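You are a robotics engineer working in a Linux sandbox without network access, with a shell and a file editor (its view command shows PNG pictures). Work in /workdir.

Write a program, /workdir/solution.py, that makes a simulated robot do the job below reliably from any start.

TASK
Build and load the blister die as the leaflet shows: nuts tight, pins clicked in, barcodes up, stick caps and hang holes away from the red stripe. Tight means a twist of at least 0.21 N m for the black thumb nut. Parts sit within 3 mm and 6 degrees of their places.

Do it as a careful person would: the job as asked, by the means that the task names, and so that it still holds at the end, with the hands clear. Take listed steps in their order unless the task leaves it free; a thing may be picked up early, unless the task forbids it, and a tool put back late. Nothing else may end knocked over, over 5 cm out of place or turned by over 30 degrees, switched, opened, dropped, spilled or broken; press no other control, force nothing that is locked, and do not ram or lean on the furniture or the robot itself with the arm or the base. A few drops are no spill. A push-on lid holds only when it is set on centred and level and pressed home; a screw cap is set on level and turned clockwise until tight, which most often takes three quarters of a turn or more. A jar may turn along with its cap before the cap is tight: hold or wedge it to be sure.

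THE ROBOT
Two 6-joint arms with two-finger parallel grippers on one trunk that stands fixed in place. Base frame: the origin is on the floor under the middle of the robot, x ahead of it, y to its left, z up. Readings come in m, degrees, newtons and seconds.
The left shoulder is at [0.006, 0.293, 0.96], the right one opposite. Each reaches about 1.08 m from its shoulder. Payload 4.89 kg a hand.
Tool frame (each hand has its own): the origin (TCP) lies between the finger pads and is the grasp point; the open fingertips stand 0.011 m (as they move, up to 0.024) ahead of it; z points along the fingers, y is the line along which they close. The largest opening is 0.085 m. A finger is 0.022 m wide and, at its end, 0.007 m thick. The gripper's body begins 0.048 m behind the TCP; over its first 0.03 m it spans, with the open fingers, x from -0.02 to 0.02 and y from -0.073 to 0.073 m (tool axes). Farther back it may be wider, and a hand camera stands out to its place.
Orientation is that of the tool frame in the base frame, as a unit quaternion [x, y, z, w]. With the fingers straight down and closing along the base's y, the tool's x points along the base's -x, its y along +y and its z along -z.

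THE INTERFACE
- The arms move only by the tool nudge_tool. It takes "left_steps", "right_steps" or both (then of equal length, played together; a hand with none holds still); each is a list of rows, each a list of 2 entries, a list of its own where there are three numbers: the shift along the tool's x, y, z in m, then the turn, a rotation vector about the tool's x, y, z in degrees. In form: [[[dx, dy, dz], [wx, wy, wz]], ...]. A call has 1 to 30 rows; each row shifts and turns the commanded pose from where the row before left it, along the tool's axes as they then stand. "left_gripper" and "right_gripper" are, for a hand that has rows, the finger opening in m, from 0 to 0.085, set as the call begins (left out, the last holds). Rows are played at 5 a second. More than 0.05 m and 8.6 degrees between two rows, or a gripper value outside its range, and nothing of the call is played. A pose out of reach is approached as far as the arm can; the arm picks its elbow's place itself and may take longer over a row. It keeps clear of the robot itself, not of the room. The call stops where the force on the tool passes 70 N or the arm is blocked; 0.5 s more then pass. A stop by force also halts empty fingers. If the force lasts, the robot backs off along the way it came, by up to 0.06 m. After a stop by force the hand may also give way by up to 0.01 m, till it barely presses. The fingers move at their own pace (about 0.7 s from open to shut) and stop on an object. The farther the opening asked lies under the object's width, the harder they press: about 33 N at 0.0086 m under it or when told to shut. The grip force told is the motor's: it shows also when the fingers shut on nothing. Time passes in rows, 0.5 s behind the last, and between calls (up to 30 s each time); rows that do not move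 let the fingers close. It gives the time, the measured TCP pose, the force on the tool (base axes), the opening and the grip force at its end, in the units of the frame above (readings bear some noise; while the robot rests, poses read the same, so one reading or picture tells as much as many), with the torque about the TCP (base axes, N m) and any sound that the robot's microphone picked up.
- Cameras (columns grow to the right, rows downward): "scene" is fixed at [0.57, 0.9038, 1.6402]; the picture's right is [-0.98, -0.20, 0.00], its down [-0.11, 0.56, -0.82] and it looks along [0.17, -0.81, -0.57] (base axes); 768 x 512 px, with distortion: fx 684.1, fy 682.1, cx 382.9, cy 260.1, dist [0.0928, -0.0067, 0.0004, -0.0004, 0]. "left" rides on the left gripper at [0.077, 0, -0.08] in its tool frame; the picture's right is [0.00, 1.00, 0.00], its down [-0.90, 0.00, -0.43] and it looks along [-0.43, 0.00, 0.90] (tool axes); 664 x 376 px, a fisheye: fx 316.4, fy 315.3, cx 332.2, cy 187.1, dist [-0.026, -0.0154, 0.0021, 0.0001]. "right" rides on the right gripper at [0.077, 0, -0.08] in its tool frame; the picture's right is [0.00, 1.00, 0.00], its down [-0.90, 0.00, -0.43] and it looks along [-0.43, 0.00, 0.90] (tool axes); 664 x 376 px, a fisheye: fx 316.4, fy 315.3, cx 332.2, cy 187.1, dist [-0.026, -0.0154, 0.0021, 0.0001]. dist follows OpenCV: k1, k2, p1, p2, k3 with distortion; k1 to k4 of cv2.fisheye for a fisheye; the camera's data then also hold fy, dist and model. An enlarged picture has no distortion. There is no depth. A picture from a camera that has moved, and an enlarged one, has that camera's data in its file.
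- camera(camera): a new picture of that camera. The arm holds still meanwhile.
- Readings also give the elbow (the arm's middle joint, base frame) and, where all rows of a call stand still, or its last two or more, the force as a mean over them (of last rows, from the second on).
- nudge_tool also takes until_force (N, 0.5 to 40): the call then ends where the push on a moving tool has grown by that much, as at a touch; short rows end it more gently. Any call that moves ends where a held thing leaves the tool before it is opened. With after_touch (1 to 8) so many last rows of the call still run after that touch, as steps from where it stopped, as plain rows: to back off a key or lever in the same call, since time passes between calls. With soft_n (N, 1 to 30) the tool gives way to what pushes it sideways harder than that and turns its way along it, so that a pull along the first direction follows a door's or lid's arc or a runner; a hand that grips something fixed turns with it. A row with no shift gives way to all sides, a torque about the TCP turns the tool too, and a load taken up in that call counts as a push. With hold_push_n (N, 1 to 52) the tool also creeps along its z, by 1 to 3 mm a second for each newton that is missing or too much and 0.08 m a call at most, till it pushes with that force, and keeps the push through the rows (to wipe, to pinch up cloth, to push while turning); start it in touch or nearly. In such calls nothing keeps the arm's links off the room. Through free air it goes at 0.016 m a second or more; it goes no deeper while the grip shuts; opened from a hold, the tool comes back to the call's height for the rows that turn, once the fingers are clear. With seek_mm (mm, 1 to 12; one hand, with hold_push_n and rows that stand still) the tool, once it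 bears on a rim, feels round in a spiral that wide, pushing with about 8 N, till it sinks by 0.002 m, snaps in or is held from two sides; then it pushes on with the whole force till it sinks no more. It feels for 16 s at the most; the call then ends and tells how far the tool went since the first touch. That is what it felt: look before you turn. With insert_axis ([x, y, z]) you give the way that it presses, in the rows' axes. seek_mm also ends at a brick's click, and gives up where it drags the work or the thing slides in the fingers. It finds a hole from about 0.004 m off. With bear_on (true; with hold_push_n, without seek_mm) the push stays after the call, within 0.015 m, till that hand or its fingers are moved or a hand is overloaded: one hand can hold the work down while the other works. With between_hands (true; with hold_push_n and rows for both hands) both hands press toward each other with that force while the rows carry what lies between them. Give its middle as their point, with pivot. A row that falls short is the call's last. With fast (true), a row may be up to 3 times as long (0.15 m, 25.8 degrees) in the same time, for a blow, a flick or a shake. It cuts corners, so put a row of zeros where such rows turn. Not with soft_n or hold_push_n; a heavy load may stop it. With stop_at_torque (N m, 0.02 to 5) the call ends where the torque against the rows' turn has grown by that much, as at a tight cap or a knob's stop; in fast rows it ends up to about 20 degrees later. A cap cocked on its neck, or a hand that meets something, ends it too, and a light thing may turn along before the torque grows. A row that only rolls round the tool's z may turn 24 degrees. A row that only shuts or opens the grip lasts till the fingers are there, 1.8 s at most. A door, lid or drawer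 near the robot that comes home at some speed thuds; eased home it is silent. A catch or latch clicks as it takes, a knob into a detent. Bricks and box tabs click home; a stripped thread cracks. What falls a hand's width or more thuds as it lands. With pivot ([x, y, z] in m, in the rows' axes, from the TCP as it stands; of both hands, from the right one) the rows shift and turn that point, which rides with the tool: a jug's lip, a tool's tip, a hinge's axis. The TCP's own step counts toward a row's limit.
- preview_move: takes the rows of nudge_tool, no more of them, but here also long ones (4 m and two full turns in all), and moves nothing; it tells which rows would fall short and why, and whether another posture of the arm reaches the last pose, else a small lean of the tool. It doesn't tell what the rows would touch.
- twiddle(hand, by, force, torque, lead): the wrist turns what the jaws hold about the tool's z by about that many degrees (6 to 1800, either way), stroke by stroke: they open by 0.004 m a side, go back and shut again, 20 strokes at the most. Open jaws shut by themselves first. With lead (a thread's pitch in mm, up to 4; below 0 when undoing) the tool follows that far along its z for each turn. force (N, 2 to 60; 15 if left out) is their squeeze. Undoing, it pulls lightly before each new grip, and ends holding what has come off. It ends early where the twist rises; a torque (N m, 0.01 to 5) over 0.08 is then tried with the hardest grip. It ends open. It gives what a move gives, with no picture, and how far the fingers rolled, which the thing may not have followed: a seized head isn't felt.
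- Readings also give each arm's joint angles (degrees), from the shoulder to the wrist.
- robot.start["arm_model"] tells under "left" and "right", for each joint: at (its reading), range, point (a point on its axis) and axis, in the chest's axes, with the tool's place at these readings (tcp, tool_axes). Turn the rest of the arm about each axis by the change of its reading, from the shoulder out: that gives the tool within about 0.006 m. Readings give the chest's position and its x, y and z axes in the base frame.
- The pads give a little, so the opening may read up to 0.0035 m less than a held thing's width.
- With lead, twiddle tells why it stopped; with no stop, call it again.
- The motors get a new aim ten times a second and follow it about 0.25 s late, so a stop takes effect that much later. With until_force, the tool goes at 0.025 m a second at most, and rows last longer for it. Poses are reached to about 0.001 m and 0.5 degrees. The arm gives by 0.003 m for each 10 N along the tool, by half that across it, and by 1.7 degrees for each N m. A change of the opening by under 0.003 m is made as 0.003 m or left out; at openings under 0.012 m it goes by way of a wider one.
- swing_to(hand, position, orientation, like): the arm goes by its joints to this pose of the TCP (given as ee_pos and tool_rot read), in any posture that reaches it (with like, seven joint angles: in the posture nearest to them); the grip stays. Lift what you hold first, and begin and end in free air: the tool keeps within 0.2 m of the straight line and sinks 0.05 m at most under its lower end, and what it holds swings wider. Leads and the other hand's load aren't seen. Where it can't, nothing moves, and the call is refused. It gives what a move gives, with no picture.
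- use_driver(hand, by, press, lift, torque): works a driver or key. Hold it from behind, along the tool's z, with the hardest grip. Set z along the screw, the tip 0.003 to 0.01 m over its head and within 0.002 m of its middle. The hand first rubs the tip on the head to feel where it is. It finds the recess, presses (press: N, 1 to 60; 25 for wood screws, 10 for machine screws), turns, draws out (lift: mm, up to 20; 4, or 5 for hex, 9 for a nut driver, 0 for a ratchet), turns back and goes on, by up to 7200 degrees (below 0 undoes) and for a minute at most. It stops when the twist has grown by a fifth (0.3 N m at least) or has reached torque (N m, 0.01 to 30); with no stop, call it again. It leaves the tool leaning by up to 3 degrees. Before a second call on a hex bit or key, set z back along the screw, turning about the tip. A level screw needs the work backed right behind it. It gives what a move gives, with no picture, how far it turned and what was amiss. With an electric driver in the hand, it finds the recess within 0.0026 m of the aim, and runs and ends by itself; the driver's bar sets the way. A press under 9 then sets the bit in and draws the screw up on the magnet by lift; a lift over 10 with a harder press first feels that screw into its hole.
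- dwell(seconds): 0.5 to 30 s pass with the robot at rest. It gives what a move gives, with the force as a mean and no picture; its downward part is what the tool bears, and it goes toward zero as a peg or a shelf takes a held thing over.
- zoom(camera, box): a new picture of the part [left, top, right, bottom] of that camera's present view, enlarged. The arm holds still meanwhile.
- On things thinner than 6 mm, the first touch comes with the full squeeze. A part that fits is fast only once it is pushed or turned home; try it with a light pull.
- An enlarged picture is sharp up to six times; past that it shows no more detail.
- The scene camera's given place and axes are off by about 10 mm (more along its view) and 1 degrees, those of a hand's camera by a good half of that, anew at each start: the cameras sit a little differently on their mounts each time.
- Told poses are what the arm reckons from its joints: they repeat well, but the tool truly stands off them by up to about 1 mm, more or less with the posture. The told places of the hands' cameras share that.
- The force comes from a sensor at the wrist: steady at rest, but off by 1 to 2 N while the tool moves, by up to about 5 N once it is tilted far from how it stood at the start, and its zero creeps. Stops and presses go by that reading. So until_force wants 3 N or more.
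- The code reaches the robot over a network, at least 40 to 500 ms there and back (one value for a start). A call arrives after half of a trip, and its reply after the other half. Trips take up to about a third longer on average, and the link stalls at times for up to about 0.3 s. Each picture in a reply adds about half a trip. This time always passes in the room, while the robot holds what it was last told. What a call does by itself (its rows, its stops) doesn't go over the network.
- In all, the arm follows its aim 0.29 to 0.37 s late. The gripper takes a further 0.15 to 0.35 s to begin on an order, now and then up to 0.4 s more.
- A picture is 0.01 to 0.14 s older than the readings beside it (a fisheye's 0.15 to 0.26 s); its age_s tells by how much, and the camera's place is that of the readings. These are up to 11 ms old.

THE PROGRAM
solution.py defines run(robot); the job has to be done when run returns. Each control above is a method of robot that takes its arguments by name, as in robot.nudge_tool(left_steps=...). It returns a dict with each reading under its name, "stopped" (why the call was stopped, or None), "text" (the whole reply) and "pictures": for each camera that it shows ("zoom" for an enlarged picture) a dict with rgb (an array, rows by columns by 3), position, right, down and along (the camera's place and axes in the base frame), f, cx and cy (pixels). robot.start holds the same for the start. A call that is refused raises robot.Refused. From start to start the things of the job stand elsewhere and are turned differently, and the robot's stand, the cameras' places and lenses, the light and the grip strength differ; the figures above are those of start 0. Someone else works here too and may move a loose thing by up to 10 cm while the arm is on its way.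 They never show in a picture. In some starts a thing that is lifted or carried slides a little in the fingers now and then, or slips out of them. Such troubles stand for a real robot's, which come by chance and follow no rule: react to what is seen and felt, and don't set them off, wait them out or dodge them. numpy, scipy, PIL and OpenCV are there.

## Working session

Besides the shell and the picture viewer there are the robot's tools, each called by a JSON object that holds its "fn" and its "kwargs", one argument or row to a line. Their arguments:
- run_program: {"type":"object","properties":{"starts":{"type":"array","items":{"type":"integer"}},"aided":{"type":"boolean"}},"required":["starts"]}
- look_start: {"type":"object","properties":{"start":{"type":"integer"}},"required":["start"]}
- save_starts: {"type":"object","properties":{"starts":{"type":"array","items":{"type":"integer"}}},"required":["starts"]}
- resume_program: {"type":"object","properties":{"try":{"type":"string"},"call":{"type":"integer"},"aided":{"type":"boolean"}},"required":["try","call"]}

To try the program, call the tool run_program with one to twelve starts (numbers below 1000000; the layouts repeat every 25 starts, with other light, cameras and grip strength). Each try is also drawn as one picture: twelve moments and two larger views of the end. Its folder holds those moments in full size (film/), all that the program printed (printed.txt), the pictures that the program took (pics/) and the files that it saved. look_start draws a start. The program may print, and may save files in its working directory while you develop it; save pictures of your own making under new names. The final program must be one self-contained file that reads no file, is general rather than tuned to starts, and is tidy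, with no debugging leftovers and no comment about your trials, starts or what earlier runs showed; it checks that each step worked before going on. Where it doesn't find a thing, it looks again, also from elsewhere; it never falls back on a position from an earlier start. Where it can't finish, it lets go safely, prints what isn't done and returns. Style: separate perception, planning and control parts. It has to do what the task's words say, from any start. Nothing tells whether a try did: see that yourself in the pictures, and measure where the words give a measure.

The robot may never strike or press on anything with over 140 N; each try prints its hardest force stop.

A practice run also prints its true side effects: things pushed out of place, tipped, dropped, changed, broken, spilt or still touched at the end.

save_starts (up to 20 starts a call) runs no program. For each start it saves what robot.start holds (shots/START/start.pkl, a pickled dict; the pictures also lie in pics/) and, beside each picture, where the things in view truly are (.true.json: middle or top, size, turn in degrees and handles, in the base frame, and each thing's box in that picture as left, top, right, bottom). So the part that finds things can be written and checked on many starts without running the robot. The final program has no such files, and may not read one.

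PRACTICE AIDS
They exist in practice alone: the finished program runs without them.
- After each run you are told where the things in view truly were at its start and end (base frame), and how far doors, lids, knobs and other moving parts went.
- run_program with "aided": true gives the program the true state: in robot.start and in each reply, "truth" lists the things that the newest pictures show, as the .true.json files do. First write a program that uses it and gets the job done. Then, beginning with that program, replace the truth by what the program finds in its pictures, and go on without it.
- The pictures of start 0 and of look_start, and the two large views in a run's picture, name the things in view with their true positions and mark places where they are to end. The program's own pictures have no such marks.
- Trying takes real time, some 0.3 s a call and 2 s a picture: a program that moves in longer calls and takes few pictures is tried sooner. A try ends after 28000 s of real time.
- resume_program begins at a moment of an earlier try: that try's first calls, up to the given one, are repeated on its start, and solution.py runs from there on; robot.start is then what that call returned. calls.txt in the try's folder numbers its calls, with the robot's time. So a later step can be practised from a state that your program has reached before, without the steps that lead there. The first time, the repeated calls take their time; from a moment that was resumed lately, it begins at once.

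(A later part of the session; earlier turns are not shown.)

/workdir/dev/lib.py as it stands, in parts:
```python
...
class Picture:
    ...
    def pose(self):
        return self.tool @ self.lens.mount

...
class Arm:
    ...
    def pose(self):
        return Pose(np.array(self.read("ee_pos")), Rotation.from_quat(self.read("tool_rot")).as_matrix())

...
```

{"fn": "run_program", "kwargs": {
  "starts": [75,58,60,61,65,68,71,74,59,72]
}}

```text
start 75: the program ran to its end; ended at 1418 s after 794 calls; force stops 0; side effects: none; picture: runs/022_start75/film.png
truly, at the start (base frame, m): nest board middle [0.942, 0.108, 0.765], turned -98.0 degrees; riser bar middle [0.671, 0.084, 0.752], turned -11.0 degrees; trial blister middle [0.755, -0.412, 0.755], turned -88.0 degrees; trial glue stick middle [0.689, -0.732, 0.752], turned 140.0 degrees; trial card middle [0.982, -0.337, 0.758], turned -78.0 degrees; riser bar middle [0.777, 0.095, 0.752], turned -168.0 degrees; trial blister middle [0.72, -0.588, 0.755], turned 18.0 degrees; trial glue stick middle [0.907, -0.65, 0.752], turned 134.0 degrees; trial card middle [0.919, -0.485, 0.758], turned -62.0 degrees; guide pin middle [0.676, -0.031, 0.746], turned 145.0 degrees; guide pin middle [0.787, -0.331, 0.746], turned 34.0 degrees; guide pin middle [0.647, -0.344, 0.746], turned 108.0 degrees; guide pin middle [0.754, -0.106, 0.746], turned -105.0 degrees; guide pin middle [0.729, -0.065, 0.746], turned 152.0 degrees; guide pin middle [0.994, -0.184, 0.746], turned 170.0 degrees; black thumb nut middle [0.797, -0.015, 0.748], turned 172.0 degrees
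truly, at the end (base frame, m): nest board middle [0.862, -0.2, 0.781], turned -90.0 degrees; riser bar middle [0.856, -0.305, 0.764], turned -90.0 degrees; trial blister middle [0.755, -0.412, 0.755], turned -88.0 degrees; trial glue stick middle [0.689, -0.732, 0.752], turned 140.0 degrees; trial card middle [0.982, -0.337, 0.758], turned -78.0 degrees; riser bar middle [0.855, -0.096, 0.764], turned 90.0 degrees; trial blister middle [0.72, -0.588, 0.755], turned 18.0 degrees; trial glue stick middle [0.907, -0.65, 0.752], turned 134.0 degrees; trial card middle [0.919, -0.485, 0.758], turned -62.0 degrees; guide pin middle [0.701, -0.29, 0.758], turned -128.0 degrees; guide pin middle [0.701, -0.111, 0.758], turned 167.0 degrees; guide pin middle [0.701, -0.255, 0.758], turned 161.0 degrees; guide pin middle [0.795, -0.231, 0.758], turned 87.0 degrees; guide pin middle [0.701, -0.218, 0.758], turned 156.0 degrees; guide pin middle [0.701, -0.182, 0.758], turned 94.0 degrees; black thumb nut middle [0.855, -0.304, 0.794], turned 152.0 degrees
Trying again: a standing guide pin doesn't sit where it should
Giving up: no guide pin can be reached
Not done: guide pin 1 of 6, guide pin 2 of 6, guide pin 3 of 6, guide pin 4 of 6, guide pin 5 of 6, guide pin

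start 58: the program ran to its end; ended at 671 s after 520 calls; force stops 1, the hardest at 70 N; side effects: none; picture: runs/022_start58/film.png
truly, at the start (base frame, m): nest board middle [0.874, 0.121, 0.765], turned -78.0 degrees; riser bar middle [0.628, 0.157, 0.752], turned 1.0 degrees; trial blister middle [0.686, -0.392, 0.755], turned -95.0 degrees; trial glue stick middle [0.824, -0.635, 0.752], turned 159.0 degrees; trial card middle [0.867, -0.437, 0.758], turned -105.0 degrees; riser bar middle [0.677, 0.189, 0.752], turned 179.0 degrees; trial blister middle [0.638, -0.519, 0.755], turned -26.0 degrees; trial glue stick middle [0.653, -0.646, 0.752], turned 111.0 degrees; trial card middle [0.953, -0.542, 0.758], turned -96.0 degrees; guide pin middle [0.579, 0.15, 0.746], turned -66.0 degrees; guide pin middle [0.947, -0.34, 0.746], turned 31.0 degrees; guide pin middle [0.983, -0.132, 0.746], turned -87.0 degrees; guide pin middle [0.714, -0.225, 0.746], turned 97.0 degrees; guide pin middle [0.78, -0.535, 0.746], turned -10.0 degrees; guide pin middle [0.922, -0.215, 0.746], turned -145.0 degrees; black thumb nut middle [0.724, -0.047, 0.748], turned -11.0 degrees
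truly, at the end (base frame, m): nest board middle [0.874, 0.121, 0.765], turned -78.0 degrees; riser bar middle [0.806, -0.096, 0.764], turned -90.0 degrees; trial blister middle [0.757, -0.525, 0.755], turned -120.0 degrees; trial glue stick middle [0.824, -0.635, 0.752], turned 159.0 degrees; trial card middle [0.867, -0.437, 0.758], turned -105.0 degrees; riser bar middle [0.805, -0.304, 0.764], turned 90.0 degrees; trial blister middle [0.639, -0.524, 0.755], turned -25.0 degrees; trial glue stick middle [0.653, -0.646, 0.752], turned 111.0 degrees; trial card middle [0.953, -0.542, 0.758], turned -96.0 degrees; guide pin middle [0.65, -0.254, 0.758], turned 132.0 degrees; guide pin middle [0.651, -0.146, 0.758], turned 104.0 degrees; guide pin middle [0.65, -0.183, 0.758], turned 162.0 degrees; guide pin middle [0.651, -0.29, 0.758], turned 88.0 degrees; guide pin middle [0.65, -0.218, 0.758], turned 157.0 degrees; guide pin middle [0.651, -0.11, 0.758], turned -110.0 degrees; black thumb nut middle [0.724, -0.047, 0.748], turned -11.0 degrees
! survey [ 0.806  -0.2005  0.752 ] {'glue stick': -1}
Trying again: the right arm was stopped in row 2 (right hand): the force on the tool passed its limit at 70 N (the readings 
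Giving up: no nest board can be reached
Not done: nest board 1 of 1, thumb nut 1 of 2, thumb nut 2 of 2, guide pin 1 of 6, guide pin 2 of 6, guide pin

start 60: the program ran to its end; ended at 2598 s after 1812 calls; force stops 0; side effects: none; picture: runs/022_start60/film.png
truly, at the start (base frame, m): nest board middle [0.891, 0.031, 0.765], turned -74.0 degrees; riser bar middle [0.63, -0.011, 0.752], turned -16.0 degrees; trial blister middle [0.677, -0.488, 0.755], turned -82.0 degrees; trial glue stick middle [0.708, -0.774, 0.752], turned 179.0 degrees; trial card middle [0.844, -0.518, 0.758], turned -74.0 degrees; riser bar middle [0.726, 0.058, 0.752], turned 7.0 degrees; trial blister middle [0.665, -0.622, 0.755], turned 73.0 degrees; trial glue stick middle [0.907, -0.745, 0.752], turned 118.0 degrees; trial card middle [0.848, -0.632, 0.758], turned -91.0 degrees; guide pin middle [0.794, -0.504, 0.746], turned 87.0 degrees; guide pin middle [0.876, -0.164, 0.746], turned 134.0 degrees; guide pin middle [0.713, -0.295, 0.746], turned -171.0 degrees; guide pin middle [0.712, -0.135, 0.746], turned -91.0 degrees; guide pin middle [0.605, -0.228, 0.746], turned 63.0 degrees; guide pin middle [0.706, -0.38, 0.746], turned 95.0 degrees; black thumb nut middle [0.705, -0.216, 0.748], turned -148.0 degrees
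truly, at the end (base frame, m): nest board middle [0.812, -0.3, 0.781], turned -90.0 degrees; riser bar middle [0.806, -0.404, 0.764], turned -90.0 degrees; trial blister middle [0.806, -0.264, 0.772], turned -90.0 degrees; trial glue stick middle [0.805, -0.336, 0.772], turned -89.0 degrees; trial card middle [0.805, -0.336, 0.796], turned -90.0 degrees; riser bar middle [0.805, -0.196, 0.764], turned -90.0 degrees; trial blister middle [0.806, -0.336, 0.772], turned 90.0 degrees; trial glue stick middle [0.804, -0.264, 0.772], turned -89.0 degrees; trial card middle [0.823, -0.336, 0.798], turned -90.0 degrees; guide pin middle [0.761, -0.299, 0.792], turned -31.0 degrees; guide pin middle [0.761, -0.371, 0.792], turned 91.0 degrees; guide pin middle [0.761, -0.228, 0.792], turned -132.0 degrees; guide pin middle [0.851, -0.299, 0.792], turned -155.0 degrees; guide pin middle [0.888, -0.335, 0.792], turned 128.0 degrees; guide pin middle [0.888, -0.264, 0.792], turned 155.0 degrees; black thumb nut middle [0.805, -0.196, 0.794], turned -149.0 degrees
Trying again: the right arm fell short of its aim
Trying again: a card doesn't sit where it should
Trying again: no card could be taken
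Not done: card 1 of 2, card 2 of 2

start 61: the program ran to its end; ended at 1774 s after 1037 calls; force stops 2, the hardest at 70 N; side effects: none; picture: runs/022_start61/film.png
truly, at the start (base frame, m): nest board middle [0.894, 0.079, 0.765], turned -87.0 degrees; riser bar middle [0.633, -0.039, 0.752], turned 27.0 degrees; trial blister middle [0.734, -0.418, 0.755], turned -85.0 degrees; trial glue stick middle [0.715, -0.627, 0.752], turned 108.0 degrees; trial card middle [0.914, -0.387, 0.758], turned -58.0 degrees; riser bar middle [0.703, 0.153, 0.752], turned 12.0 degrees; trial blister middle [0.667, -0.515, 0.755], turned -76.0 degrees; trial glue stick middle [0.72, -0.78, 0.752], turned -8.0 degrees; trial card middle [0.869, -0.534, 0.758], turned -68.0 degrees; guide pin middle [0.583, 0.133, 0.746], turned 10.0 degrees; guide pin middle [0.989, -0.206, 0.746], turned -165.0 degrees; guide pin middle [0.712, -0.311, 0.746], turned 156.0 degrees; guide pin middle [0.927, -0.228, 0.746], turned 5.0 degrees; guide pin middle [0.736, -0.1, 0.746], turned -92.0 degrees; guide pin middle [0.593, -0.182, 0.746], turned 155.0 degrees; black thumb nut middle [0.966, -0.08, 0.748], turned 73.0 degrees
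truly, at the end (base frame, m): nest board middle [0.811, -0.25, 0.781], turned -90.0 degrees; riser bar middle [0.804, -0.146, 0.764], turned 90.0 degrees; trial blister middle [0.806, -0.286, 0.772], turned -90.0 degrees; trial glue stick middle [0.805, -0.214, 0.772], turned -90.0 degrees; trial card middle [0.805, -0.215, 0.788], turned -90.0 degrees; riser bar middle [0.805, -0.355, 0.764], turned -90.0 degrees; trial blister middle [0.806, -0.214, 0.772], turned -90.0 degrees; trial glue stick middle [0.805, -0.286, 0.772], turned -90.0 degrees; trial card middle [0.804, -0.286, 0.788], turned -90.0 degrees; guide pin middle [0.76, -0.322, 0.792], turned 48.0 degrees; guide pin middle [0.887, -0.215, 0.792], turned 142.0 degrees; guide pin middle [0.761, -0.251, 0.794], turned 143.0 degrees; guide pin middle [0.887, -0.286, 0.792], turned 133.0 degrees; guide pin middle [0.85, -0.25, 0.792], turned 143.0 degrees; guide pin middle [0.76, -0.179, 0.792], turned -129.0 degrees; black thumb nut middle [0.805, -0.146, 0.794], turned 74.0 degrees
Trying again: a riser bar has slipped out of the fingers
Trying again: a guide pin doesn't click in
Done: the die is built and loaded.

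start 65: the program ran to its end; ended at 1549 s after 1156 calls; force stops 0; side effects: none; picture: runs/022_start65/film.png
truly, at the start (base frame, m): nest board middle [0.879, 0.154, 0.765], turned -74.0 degrees; riser bar middle [0.606, 0.093, 0.752], turned -1.0 degrees; trial blister middle [0.66, -0.379, 0.755], turned 106.0 degrees; trial glue stick middle [0.847, -0.69, 0.752], turned -93.0 degrees; trial card middle [0.905, -0.444, 0.758], turned -83.0 degrees; riser bar middle [0.693, 0.085, 0.752], turned 5.0 degrees; trial blister middle [0.741, -0.472, 0.755], turned -92.0 degrees; trial glue stick middle [0.711, -0.564, 0.752], turned -72.0 degrees; trial card middle [0.885, -0.567, 0.758], turned -105.0 degrees; guide pin middle [0.735, -0.062, 0.746], turned 133.0 degrees; guide pin middle [0.947, -0.333, 0.746], turned -83.0 degrees; guide pin middle [0.635, -0.013, 0.746], turned 147.0 degrees; guide pin middle [0.71, -0.155, 0.746], turned 69.0 degrees; guide pin middle [0.714, -0.272, 0.746], turned 93.0 degrees; guide pin middle [0.64, -0.056, 0.746], turned -178.0 degrees; black thumb nut middle [0.702, -0.112, 0.748], turned 47.0 degrees
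truly, at the end (base frame, m): nest board middle [0.812, -0.2, 0.781], turned -90.0 degrees; riser bar middle [0.806, -0.304, 0.764], turned -90.0 degrees; trial blister middle [0.805, -0.164, 0.772], turned 90.0 degrees; trial glue stick middle [0.806, -0.237, 0.772], turned -89.0 degrees; trial card middle [0.805, -0.164, 0.788], turned -90.0 degrees; riser bar middle [0.806, -0.096, 0.764], turned -90.0 degrees; trial blister middle [0.806, -0.236, 0.772], turned -90.0 degrees; trial glue stick middle [0.806, -0.165, 0.772], turned -90.0 degrees; trial card middle [0.806, -0.236, 0.788], turned -90.0 degrees; guide pin middle [0.888, -0.165, 0.793], turned 84.0 degrees; guide pin middle [0.851, -0.2, 0.792], turned 62.0 degrees; guide pin middle [0.761, -0.129, 0.792], turned 158.0 degrees; guide pin middle [0.761, -0.201, 0.792], turned 168.0 degrees; guide pin middle [0.761, -0.272, 0.792], turned -147.0 degrees; guide pin middle [0.888, -0.236, 0.792], turned 168.0 degrees; black thumb nut middle [0.805, -0.304, 0.794], turned 15.0 degrees
Trying again: a standing guide pin doesn't sit where it should
Done: the die is built and loaded.

start 68: the program ran to its end; ended at 1746 s after 1179 calls; force stops 0; side effects: none; picture: runs/022_start68/film.png
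truly, at the start (base frame, m): nest board middle [1.007, 0.114, 0.765], turned -95.0 degrees; riser bar middle [0.755, 0.174, 0.752], turned 4.0 degrees; trial blister middle [0.811, -0.413, 0.755], turned -70.0 degrees; trial glue stick middle [0.914, -0.647, 0.752], turned 110.0 degrees; trial card middle [0.979, -0.383, 0.758], turned -127.0 degrees; riser bar middle [0.835, 0.111, 0.752], turned -18.0 degrees; trial blister middle [0.803, -0.602, 0.755], turned -11.0 degrees; trial glue stick middle [0.71, -0.657, 0.752], turned -13.0 degrees; trial card middle [0.955, -0.56, 0.758], turned -91.0 degrees; guide pin middle [0.815, -0.324, 0.746], turned -14.0 degrees; guide pin middle [0.7, -0.412, 0.746], turned 57.0 degrees; guide pin middle [1.05, -0.161, 0.746], turned 106.0 degrees; guide pin middle [0.836, 0.002, 0.746], turned -83.0 degrees; guide pin middle [0.814, -0.236, 0.746], turned -85.0 degrees; guide pin middle [0.695, -0.258, 0.746], turned -6.0 degrees; black thumb nut middle [0.759, -0.054, 0.748], turned 175.0 degrees
truly, at the end (base frame, m): nest board middle [0.911, -0.201, 0.781], turned -90.0 degrees; riser bar middle [0.906, -0.303, 0.764], turned -90.0 degrees; trial blister middle [0.905, -0.237, 0.772], turned -90.0 degrees; trial glue stick middle [0.905, -0.164, 0.772], turned -90.0 degrees; trial card middle [0.906, -0.164, 0.788], turned -90.0 degrees; riser bar middle [0.905, -0.096, 0.764], turned -90.0 degrees; trial blister middle [0.906, -0.164, 0.772], turned 90.0 degrees; trial glue stick middle [0.905, -0.235, 0.772], turned -90.0 degrees; trial card middle [0.905, -0.236, 0.788], turned -90.0 degrees; guide pin middle [0.86, -0.272, 0.792], turned 133.0 degrees; guide pin middle [0.86, -0.201, 0.792], turned 106.0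 degrees; guide pin middle [0.987, -0.165, 0.792], turned 89.0 degrees; guide pin middle [0.861, -0.129, 0.792], turned -163.0 degrees; guide pin middle [0.95, -0.201, 0.792], turned -161.0 degrees; guide pin middle [0.987, -0.236, 0.792], turned -135.0 degrees; black thumb nut middle [0.905, -0.096, 0.794], turned 155.0 degrees
Giving up: no guide pin can be reached
Trying again: the left arm was stopped in row 5 (left hand): the held thing left the tool; the commanded pose is now the mea
Trying again: the right arm was stopped in row 6 (right hand): the held thing left the tool; the commanded pose is now the m
Done: the die is built and loaded.

start 71: the program ran to its end; ended at 1443 s after 1027 calls; force stops 0; side effects: none; picture: runs/022_start71/film.png
truly, at the start (base frame, m): nest board middle [0.89, 0.15, 0.765], turned -80.0 degrees; riser bar middle [0.672, 0.066, 0.752], turned 33.0 degrees; trial blister middle [0.727, -0.432, 0.755], turned -159.0 degrees; trial glue stick middle [0.717, -0.544, 0.752], turned -98.0 degrees; trial card middle [0.868, -0.405, 0.758], turned -92.0 degrees; riser bar middle [0.75, 0.13, 0.752], turned 0.0 degrees; trial blister middle [0.886, -0.659, 0.755], turned -89.0 degrees; trial glue stick middle [0.745, -0.608, 0.752], turned 82.0 degrees; trial card middle [0.979, -0.526, 0.758], turned -86.0 degrees; guide pin middle [0.924, -0.065, 0.746], turned -19.0 degrees; guide pin middle [0.974, -0.067, 0.746], turned -50.0 degrees; guide pin middle [1.0, -0.336, 0.746], turned -89.0 degrees; guide pin middle [0.83, -0.485, 0.746], turned -19.0 degrees; guide pin middle [0.656, -0.184, 0.746], turned -95.0 degrees; guide pin middle [0.762, -0.25, 0.746], turned -73.0 degrees; black thumb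 nut middle [0.8, -0.035, 0.748], turned 162.0 degrees
truly, at the end (base frame, m): nest board middle [0.861, -0.199, 0.781], turned -90.0 degrees; riser bar middle [0.855, -0.096, 0.764], turned 90.0 degrees; trial blister middle [0.856, -0.164, 0.772], turned -90.0 degrees; trial glue stick middle [0.856, -0.236, 0.772], turned -90.0 degrees; trial card middle [0.855, -0.235, 0.788], turned -90.0 degrees; riser bar middle [0.855, -0.304, 0.764], turned -90.0 degrees; trial blister middle [0.855, -0.235, 0.772], turned -90.0 degrees; trial glue stick middle [0.856, -0.165, 0.772], turned -90.0 degrees; trial card middle [0.856, -0.164, 0.788], turned -90.0 degrees; guide pin middle [0.81, -0.128, 0.792], turned 88.0 degrees; guide pin middle [0.937, -0.235, 0.792], turned -161.0 degrees; guide pin middle [0.81, -0.271, 0.792], turned 154.0 degrees; guide pin middle [0.81, -0.2, 0.792], turned 144.0 degrees; guide pin middle [0.937, -0.163, 0.792], turned 155.0 degrees; guide pin middle [0.9, -0.199, 0.792], turned 88.0 degrees; black thumb nut middle [0.855, -0.096, 0.794], turned 122.0 degrees
Trying again: the right arm was stopped in row 2 (right hand): the held thing left the tool; the commanded pose is now the m
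Done: the die is built and loaded.

start 74: the program ran to its end; ended at 1534 s after 962 calls; force stops 1, the hardest at 70 N; side effects: none; picture: runs/022_start74/film.png
truly, at the start (base frame, m): nest board middle [0.862, 0.068, 0.765], turned -103.0 degrees; riser bar middle [0.652, 0.102, 0.752], turned -4.0 degrees; trial blister middle [0.706, -0.467, 0.755], turned -92.0 degrees; trial glue stick middle [0.735, -0.556, 0.752], turned -133.0 degrees; trial card middle [0.883, -0.488, 0.758], turned -81.0 degrees; riser bar middle [0.714, -0.026, 0.752], turned -6.0 degrees; trial blister middle [0.935, -0.36, 0.755], turned -21.0 degrees; trial glue stick middle [0.647, -0.706, 0.752], turned 135.0 degrees; trial card middle [0.877, -0.62, 0.758], turned -92.0 degrees; guide pin middle [0.657, -0.085, 0.746], turned -113.0 degrees; guide pin middle [0.985, -0.264, 0.746], turned 176.0 degrees; guide pin middle [0.692, -0.33, 0.746], turned -57.0 degrees; guide pin middle [0.717, 0.115, 0.746], turned -122.0 degrees; guide pin middle [0.654, -0.547, 0.746], turned 117.0 degrees; guide pin middle [0.588, -0.462, 0.746], turned 116.0 degrees; black thumb nut middle [0.611, -0.095, 0.748], turned 8.0 degrees
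truly, at the end (base frame, m): nest board middle [0.811, -0.25, 0.781], turned -90.0 degrees; riser bar middle [0.804, -0.355, 0.764], turned -90.0 degrees; trial blister middle [0.806, -0.286, 0.772], turned -90.0 degrees; trial glue stick middle [0.807, -0.287, 0.772], turned -90.0 degrees; trial card middle [0.806, -0.214, 0.788], turned -90.0 degrees; riser bar middle [0.805, -0.147, 0.764], turned -90.0 degrees; trial blister middle [0.806, -0.214, 0.772], turned -90.0 degrees; trial glue stick middle [0.805, -0.215, 0.772], turned -90.0 degrees; trial card middle [0.805, -0.286, 0.788], turned -90.0 degrees; guide pin middle [0.76, -0.179, 0.792], turned -12.0 degrees; guide pin middle [0.887, -0.214, 0.792], turned 145.0 degrees; guide pin middle [0.85, -0.25, 0.792], turned -115.0 degrees; guide pin middle [0.76, -0.25, 0.792], turned 84.0 degrees; guide pin middle [0.761, -0.322, 0.792], turned 155.0 degrees; guide pin middle [0.887, -0.286, 0.792], turned 73.0 degrees; black thumb nut middle [0.805, -0.354, 0.794], turned -7.0 degrees
Trying again: the right arm fell short of its aim
Trying again: a standing guide pin doesn't sit where it should
Trying again: a blister doesn't sit where it should
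Done: the die is built and loaded.

start 59: the program ran to its end; ended at 642 s after 487 calls; force stops 0; side effects: none; picture: runs/022_start59/film.png
truly, at the start (base frame, m): nest board middle [0.943, 0.153, 0.765], turned -108.0 degrees; riser bar middle [0.639, 0.145, 0.752], turned 176.0 degrees; trial blister middle [0.981, -0.611, 0.755], turned -84.0 degrees; trial glue stick middle [0.764, -0.585, 0.752], turned 169.0 degrees; trial card middle [0.91, -0.377, 0.758], turned -108.0 degrees; riser bar middle [0.745, 0.027, 0.752], turned -2.0 degrees; trial blister middle [0.702, -0.396, 0.755], turned 49.0 degrees; trial glue stick middle [0.759, -0.723, 0.752], turned -22.0 degrees; trial card middle [0.93, -0.511, 0.758], turned -106.0 degrees; guide pin middle [0.652, 0.027, 0.746], turned 24.0 degrees; guide pin middle [0.798, -0.47, 0.746], turned -100.0 degrees; guide pin middle [0.967, -0.284, 0.746], turned -17.0 degrees; guide pin middle [0.631, -0.204, 0.746], turned -163.0 degrees; guide pin middle [0.762, -0.313, 0.746], turned -143.0 degrees; guide pin middle [0.705, -0.538, 0.746], turned 83.0 degrees; black thumb nut middle [0.662, -0.05, 0.748], turned 151.0 degrees
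truly, at the end (base frame, m): nest board middle [0.862, -0.2, 0.781], turned -90.0 degrees; riser bar middle [0.856, -0.304, 0.764], turned 90.0 degrees; trial blister middle [0.981, -0.611, 0.755], turned -84.0 degrees; trial glue stick middle [0.764, -0.585, 0.752], turned 169.0 degrees; trial card middle [0.91, -0.377, 0.758], turned -108.0 degrees; riser bar middle [0.856, -0.096, 0.764], turned -90.0 degrees; trial blister middle [0.702, -0.396, 0.755], turned 49.0 degrees; trial glue stick middle [0.759, -0.723, 0.752], turned -22.0 degrees; trial card middle [0.93, -0.511, 0.758], turned -106.0 degrees; guide pin middle [0.699, -0.146, 0.758], turned -170.0 degrees; guide pin middle [0.7, -0.182, 0.758], turned 157.0 degrees; guide pin middle [0.7, -0.11, 0.758], turned 85.0 degrees; guide pin middle [0.701, -0.29, 0.758], turned 159.0 degrees; guide pin middle [0.7, -0.254, 0.758], turned 134.0 degrees; guide pin middle [0.7, -0.218, 0.758], turned 144.0 degrees; black thumb nut middle [0.855, -0.304, 0.794], turned 136.0 degrees
Giving up: no thumb nut can be reached
Not done: thumb nut 2 of 2, guide pin 1 of 6, guide pin 2 of 6, guide pin 3 of 6, guide pin 4 of 6, guide pin

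start 72: the program ran to its end; ended at 2034 s after 1329 calls; force stops 1, the hardest at 70 N; side effects: none; picture: runs/022_start72/film.png
truly, at the start (base frame, m): nest board middle [0.964, 0.096, 0.765], turned -78.0 degrees; riser bar middle [0.707, 0.097, 0.752], turned 1.0 degrees; trial blister middle [0.823, -0.446, 0.755], turned 7.0 degrees; trial glue stick middle [0.686, -0.516, 0.752], turned 179.0 degrees; trial card middle [0.996, -0.349, 0.758], turned -97.0 degrees; riser bar middle [0.793, 0.154, 0.752], turned 7.0 degrees; trial blister middle [0.729, -0.725, 0.755], turned 48.0 degrees; trial glue stick middle [0.891, -0.61, 0.752], turned 71.0 degrees; trial card middle [0.978, -0.488, 0.758], turned -70.0 degrees; guide pin middle [0.67, 0.233, 0.746], turned -54.0 degrees; guide pin middle [1.035, -0.082, 0.746], turned 156.0 degrees; guide pin middle [0.639, -0.275, 0.746], turned -91.0 degrees; guide pin middle [0.663, -0.419, 0.746], turned -37.0 degrees; guide pin middle [0.675, -0.374, 0.746], turned 170.0 degrees; guide pin middle [0.76, -0.208, 0.746], turned -60.0 degrees; black thumb nut middle [0.756, -0.016, 0.748], turned 104.0 degrees
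truly, at the end (base frame, m): nest board middle [0.861, -0.2, 0.781], turned -90.0 degrees; riser bar middle [0.856, -0.304, 0.764], turned -90.0 degrees; trial blister middle [0.823, -0.446, 0.755], turned 7.0 degrees; trial glue stick middle [0.686, -0.516, 0.752], turned 179.0 degrees; trial card middle [0.997, -0.349, 0.758], turned -94.0 degrees; riser bar middle [0.855, -0.096, 0.764], turned -89.0 degrees; trial blister middle [0.729, -0.725, 0.755], turned 48.0 degrees; trial glue stick middle [0.891, -0.61, 0.752], turned 71.0 degrees; trial card middle [0.978, -0.488, 0.758], turned -70.0 degrees; guide pin middle [0.81, -0.2, 0.792], turned 148.0 degrees; guide pin middle [0.81, -0.271, 0.792], turned 87.0 degrees; guide pin middle [0.891, -0.278, 0.758], turned 175.0 degrees; guide pin middle [0.937, -0.235, 0.792], turned 73.0 degrees; guide pin middle [0.937, -0.164, 0.792], turned -61.0 degrees; guide pin middle [0.9, -0.199, 0.792], turned 61.0 degrees; black thumb nut middle [0.855, -0.304, 0.794], turned 83.0 degrees
Trying again: a nest board has slipped out of the fingers
Trying again: a standing guide pin doesn't sit where it should
Giving up: a guide pin is not to be found
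Not done: guide pin 6 of 6, blister 1 of 2, blister 2 of 2, glue stick 1 of 2, glue stick 2 of 2, card 1 of 2,
```

```bash
cd /workdir/dev; cat > bad.sh <<'E'
#!/bin/bash
# prints the steps with trouble
for d in "$@"; do echo == $d; cut -c1-${W:-150} /workdir/runs/$d/log.txt | grep -v "regrip" | awk '/^=/{ if (bad) printf "%s", buf $0 "\n"; buf=""; bad=0; next} {buf=buf $0 "\n"} /Trying|Giving|preview|search|forget|slid|trouble/{bad=1} END{if (bad) printf "%s", buf}' | sed 's/; the commanded pose.*//' | grep -v "${X:-NOTHING}" | head -${N:-40}; done
E
X="  seen\|  shut" N=60 ./bad.sh 022_start75 022_start58 022_start59
```

```text
== 022_start75
  forget guide pin loose [-150.  200.   -6.] pic 41
  examine [-156.  190.   -8.] pic 42
  pin_at [-156.  191.   -5.] [ 0.03 -1.   -0.01] guide pin
  scan guide pin True pic 46 363.4
  take: plan anew 363.4 46
take guide pin right t=377.6 pic=48 at [-156.  200.   -6.] yaw -89 lean 16 w 11.8 cost 0.0+0.4 
  feel t=380.6 d=[0.2 0.5 1.3] r=[-0.1 -0.1  0.1] w=17.6 g=0.1 F=[0.6 0.5 1.1]
  feel t=398.0 d=[ 0.1 -0.7  0.5] r=[ 0.5 -0.1 -0.1] w=11.6 g=44.1 F=[ 1.4 -1.8 -4.6]
= rack_pins True 410.4 pic 50
take guide pin right t=424.5 pic=52 at [ -74. -135.   -6.] yaw 34 lean 0 w 25.6 cost 4.2+1.2 
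  feel t=427.9 d=[ 0.4 -0.3  1. ] r=[ 0.1 -0.1  0.4] w=31.6 g=0.3 F=[ 0.6 -0.6  0.5]
lay down at [-200. -200.   -6.]
  feel t=446.0 d=[ 0.6 -0.5  0.4] r=[ 0.1  0.  -0.1] w=11.6 g=43.6 F=[ 0.7 -0.4 -0.2]
  forget guide pin loose [-200. -200.   -6.] pic 53
  examine [-208. -202.   -8.] pic 54
  pin_at [-204. -198.   -6.] [-0.87 -0.49  0.01] guide pin
  scan guide pin True pic 58 482.4
  take: plan anew 482.4 58
take guide pin right t=495.3 pic=60 at [-197. -194.   -6.] yaw -150 lean 16 w 11.8 cost 0.0+0.2 
  feel t=498.5 d=[-0.3  0.2  1.1] r=[ 0.2 -0.1  0.1] w=18.0 g=0.0 F=[ 0.5  0.  -0.2]
  feel t=516.7 d=[-0.3 -1.   0. ] r=[-0.2 -0.3  0. ] w=11.6 g=44.0 F=[ 1.8 -1.  -4.4]
= rack_pins True 528.7 pic 62
take standing guide pin right t=1125.4 pic=85 at [-154.   53.    0.] yaw 0 lean 0 w 11.8 cost 0.0+1.0 
  feel t=1128.3 d=[-0.2 -0.4 -0.6] r=[-0.3 -0.  -0.1] w=18.0 g=0.1 F=[ 1.  -1.2 -0.6]
  feel t=1145.6 d=[0.1 0.2 6.3] r=[-0.3 -0.2  0.6] w=12.0 g=43.9 F=[ 0.5 -0.7 -1.1]
  feel t=1160.9 d=[ 0.3  0.1 -0.3] r=[0.3 0.1 0.1] w=0.0 g=35.6 F=[ 0.9 -0.7 -1. ]
  forget standing guide pin home [ 82. -36.  34.] pic 91
  examine [ 84. -36.  -8.] pic 92
  pin_at [ 65. -38.  41.] [-0.95 -0.3   0.  ] stray guide pin
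  scan standing guide pin True pic 96 1212.2
Trying again: a standing guide pin doesn't sit where it should
recover right [ 66. -46. 115.]  False
take stray guide pin right t=1230.9 pic=99 at [ 73. -35.  40.] yaw -162 lean 0 w 11.8 cost 1.0+1.7 
  feel t=1233.8 d=[-0.3  0.5  1.2] r=[-0.2 -0.  -0.2] w=18.0 g=0.5 F=[ 0.7 -0.8  0.8]
lay down at [-200. -200.   -6.]
  feel t=1251.3 d=[ 0.4 -0.3 -0.1] r=[ 0.1 -0.  -0.1] w=11.6 g=43.9 F=[ 0.3 -1.6 -1.4]
take guide pin right t=1266.6 pic=101 at [-199. -200.   -6.] yaw 180 lean 16 w 11.8 cost 0.0+0.1 
  feel t=1269.9 d=[-0.1 -0.7  1.1] r=[0.1 0.3 0.1] w=17.2 g=0.0 F=[ 0.4 -0.4 -2.2]
  feel t=1288.7 d=[-0.7  0.1 -0.2] r=[ 0.3 -0.2 -0.2] w=11.6 g=43.9 F=[ 2.1 -1.7 -5. ]
take standing guide pin right t=1313.7 pic=105 at [-155.   54.    0.] yaw 0 lean 0 w 11.8 cost 0.0+1.0 
  feel t=1316.7 d=[-0.2 -0.2 -0.6] r=[0.1 0.2 0.2] w=18.0 g=0.0 F=[ 0.7 -1.1 -1.2]
  feel t=1334.1 d=[0.1 0.1 6. ] r=[ 0.2  0.2 -0.2] w=12.0 g=43.0 F=[-0.5 -1.  -0.8]
  feel t=1349.3 d=[ 0.1 -0.7  0. ] r=[-0.2  0.5 -0.2] w=0.0 g=30.7 F=[ 0.9 -1.6 -1.2]
  forget standing guide pin home [ 82. -36.  34.] pic 111
  examine [-58. -31.  -8.] pic 112
  pin_at [-58. -31.   6.] [ 1.   -0.07 -0.05] stray guide pin
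  scan standing guide pin True pic 116 1401.0
Trying again: a standing guide pin doesn't sit where it should
recover right [-32. -34. 114.]  False
Giving up: no guide pin can be reached
recover right [-32. -34. 118.]  False
= click_in_pin False 1413.1 pic 119
== 022_start58
take guide pin right t=106.6 pic=27 at [-91. -30.  -6.] yaw 98 lean 0 w 27.2 cost 4.2+1.0 
  feel t=109.0 d=[-0.2 -0.6  0.6] r=[-0.5  0.1 -0.1] w=33.1 g=0.1 F=[ 0.5 -0.7  0. ]
lay down at [-200. -250.   -6.]
  feel t=122.7 d=[-0.5  0.8 -0.2] r=[ 0.1  0.1 -0.4] w=27.3 g=40.8 F=[ 0.  -1.  -0.4]
  forget guide pin loose [-200. -250.   -6.] pic 28
  forget blister loose [-169. -320.   19.] pic 29
  examine [-209. -253.   -8.] pic 29
  pin_at [-211. -251.   -6.] [-0.85  0.52  0.01] guide pin
  scan guide pin True pic 33 151.7
  take: plan anew 151.7 33
take guide pin right t=160.2 pic=35 at [-203. -256.   -6.] yaw 149 lean 20 w 11.8 cost 0.2+0.1 
  feel t=162.3 d=[-0.2 -0.2  0.8] r=[0.  0.1 0.2] w=17.9 g=0.1 F=[-0.4 -1.6  2.3]
  feel t=178.1 d=[ 0.2 -0.  -0.3] r=[-0.  -0.3 -0.2] w=11.7 g=41.0 F=[ 1.4 -4.2  0.7]
= rack_pins True 188.1 pic 37
take guide pin right t=278.0 pic=47 at [121. -12.  -6.] yaw -144 lean 0 w 11.8 cost 1.8+0.8 
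  feel t=280.1 d=[ 0.5 -0.2  0.4] r=[ 0.1 -0.2  0.3] w=18.3 g=0.3 F=[ 0.1 -0.4  2.3]
lay down at [-150. -250.   -6.]
    [289.8] w=11.7 g=41.0 ['stopped in row 2 (right hand): the force on the tool passed its limit at 70 N (the reading']
  move trouble the right arm was stopped in row 2 (right hand): the force on the tool passed its limit at 70 N (the readings are from after the stop);
Trying again: the right arm was stopped in row 2 (right hand): the force on the tool passed its limit at 70 N (the readings are from after the stop); 
recover right [-151. -251.   43.] load True
lay down at [121. -12.  -6.]
  feel t=304.4 d=[ 0.3 -0.3 -0.4] r=[ 0.4 -0.1 -0.3] w=11.7 g=40.8 F=[ 0.3 -0.5 -0.4]
take guide pin right t=316.7 pic=49 at [122. -12.  -6.] yaw -145 lean 0 w 11.8 cost 1.0+1.3 
  feel t=318.8 d=[-0.2 -0.3  0.8] r=[-0.3  0.   0. ] w=17.2 g=0.2 F=[-0.5 -0.4  1.4]
lay down at [-150. -250.   -6.]
  feel t=332.7 d=[-0.2 -0.3 26.6] r=[0.1 0.  0.2] w=11.7 g=40.8 F=[ 0.7 -0.4  4.8]
  forget guide pin loose [-150. -250.   -6.] pic 50
  add blister [-168. -323.   19.] 65 pic 51
  examine [-143. -215.   -8.] pic 51
  pin_at [-144. -213.   -6.] [-0.85  0.52 -0.1 ] guide pin
  scan guide pin True pic 55 360.4
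  take: plan anew 360.4 55
take guide pin right t=371.1 pic=57 at [177.  73.  -6.] yaw -89 lean 20 w 27.2 cost 3.4+0.0 
  feel t=373.3 d=[-0.7 -0.1  0.4] r=[-0.1 -0.2 -0.4] w=33.5 g=0.1 F=[ 0.2 -1.3  2. ]
lay down at [-150.  175.   -6.]
  feel t=388.1 d=[ 0.2 -0.5 -0.1] r=[-0.3  0.1  0.3] w=27.3 g=40.7 F=[ 0.1 -2.3 -0.4]
  forget guide pin loose [-150.  175.   -6.] pic 58
  examine [-160.  176.   -8.] pic 59
  pin_at [-161.  176.   -6.] [-0.85 -0.53  0.02] guide pin
  scan guide pin True pic 63 417.3
  take: plan anew 417.3 63
take guide pin right t=427.0 pic=65 at [-153.  181.   -6.] yaw -148 lean 20 w 11.8 cost 0.2+0.1 
  feel t=429.1 d=[-0.1 -0.   0.7] r=[-0.   0.1  0.3] w=17.9 g=0.0 F=[-0.3 -0.5  2.7]
  feel t=442.8 d=[-0.1 -0.6  0.1] r=[-0.4  0.4  0.4] w=12.1 g=41.0 F=[ 1.5 -3.5 -0.5]
= rack_pins True 451.2 pic 67
take blister right t=523.5 pic=75 at [-120. -192.   19.] yaw 175 lean 0 w 50.0 cost 0.0+0.0 
  feel t=525.4 d=[ 0.3 -0.5 -0.1] r=[-0.4 -0.2  0.2] w=56.6 g=0.1 F=[ 0.4 -0.6 -0.2]
    [527.3] w=46.4 g=10.7 ['stopped in row 1 (right hand): the held thing left the tool
lay down at [ -50. -325.   19.]
  feel t=539.1 d=[0.4 0.2 0.5] r=[ 0.3 -0.2  0.1] w=44.5 g=3.0 F=[ 0.3 -0.2  1.4]
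  forget guide pin loose [-136. -218.   -6.] pic 77
  examine [-152. -232.   -8.] pic 78
  pin_at [-154. -231.   -6.] [-0.87  0.48  0.02] guide pin
  scan guide pin True pic 82 566.5
  take: plan anew 566.5 82
take guide pin right t=573.8 pic=84 at [-146. -235.   -6.] yaw 151 lean 24 w 11.8 cost 0.8+1.3 
  feel t=575.9 d=[-0.4 -0.3  0.7] r=[ 0.  -0.1 -0.1] w=17.9 g=0.0 F=[ 0.6 -2.2  0.1]
  feel t=590.0 d=[ 0.1  0.4 -0.1] r=[ 0.2 -0.   0.2] w=12.1 g=41.2 F=[ 0.6 -2.1 -0.5]
= rack_pins True 594.0 pic 85
== 022_start59
Giving up: no thumb nut can be reached
recover right [ 82.  37. 118.]  False
= screw_on_nut False 637.7 pic 70
```

```bash
cd /workdir; ls; ls dev dev/src; wc -l dev/src/*.py; ls runs | tail -15
```

```text
__pycache__
dev
out
pics
runs
shots
solution.py
start0
dev:
ba.py
bad.sh
base0.py
build.sh
cal1.py
cal2.py
cal3.py
cal4.py
dies.py
dry.py
ev1.py
ev2.py
exp
geo1.py
geo2.py
geo3.py
geo4.py
kin0.py
lib.py
montage.py
names.py
pl1.py
plan_view.py
show.py
snaps
src
st.py
t.py
t10.py
t11.py
t12.py
t2.py
t3.py
t4.py
t5.py
t6.py
t7.py
t8.py
t9.py
tools.py

dev/src:
00_header.py
10_geometry.py
20_camera.py
30_fit.py
35_parts.py
40_find.py
45_world.py
50_kin.py
55_grips.py
57_relay.py
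60_paths.py
70_control.py
72_bench.py
75_handling.py
80_job.py
    14 dev/src/00_header.py
   208 dev/src/10_geometry.py
   103 dev/src/20_camera.py
   194 dev/src/30_fit.py
   147 dev/src/35_parts.py
   169 dev/src/40_find.py
   178 dev/src/45_world.py
    64 dev/src/50_kin.py
   204 dev/src/55_grips.py
    84 dev/src/57_relay.py
    50 dev/src/60_paths.py
   137 dev/src/70_control.py
   203 dev/src/72_bench.py
   181 dev/src/75_handling.py
   236 dev/src/80_job.py
  2172 total
020_start54
020_start55
020_start56
020_start57
021_start53
022_start58
022_start59
022_start60
022_start61
022_start65
022_start68
022_start71
022_start72
022_start74
022_start75
```

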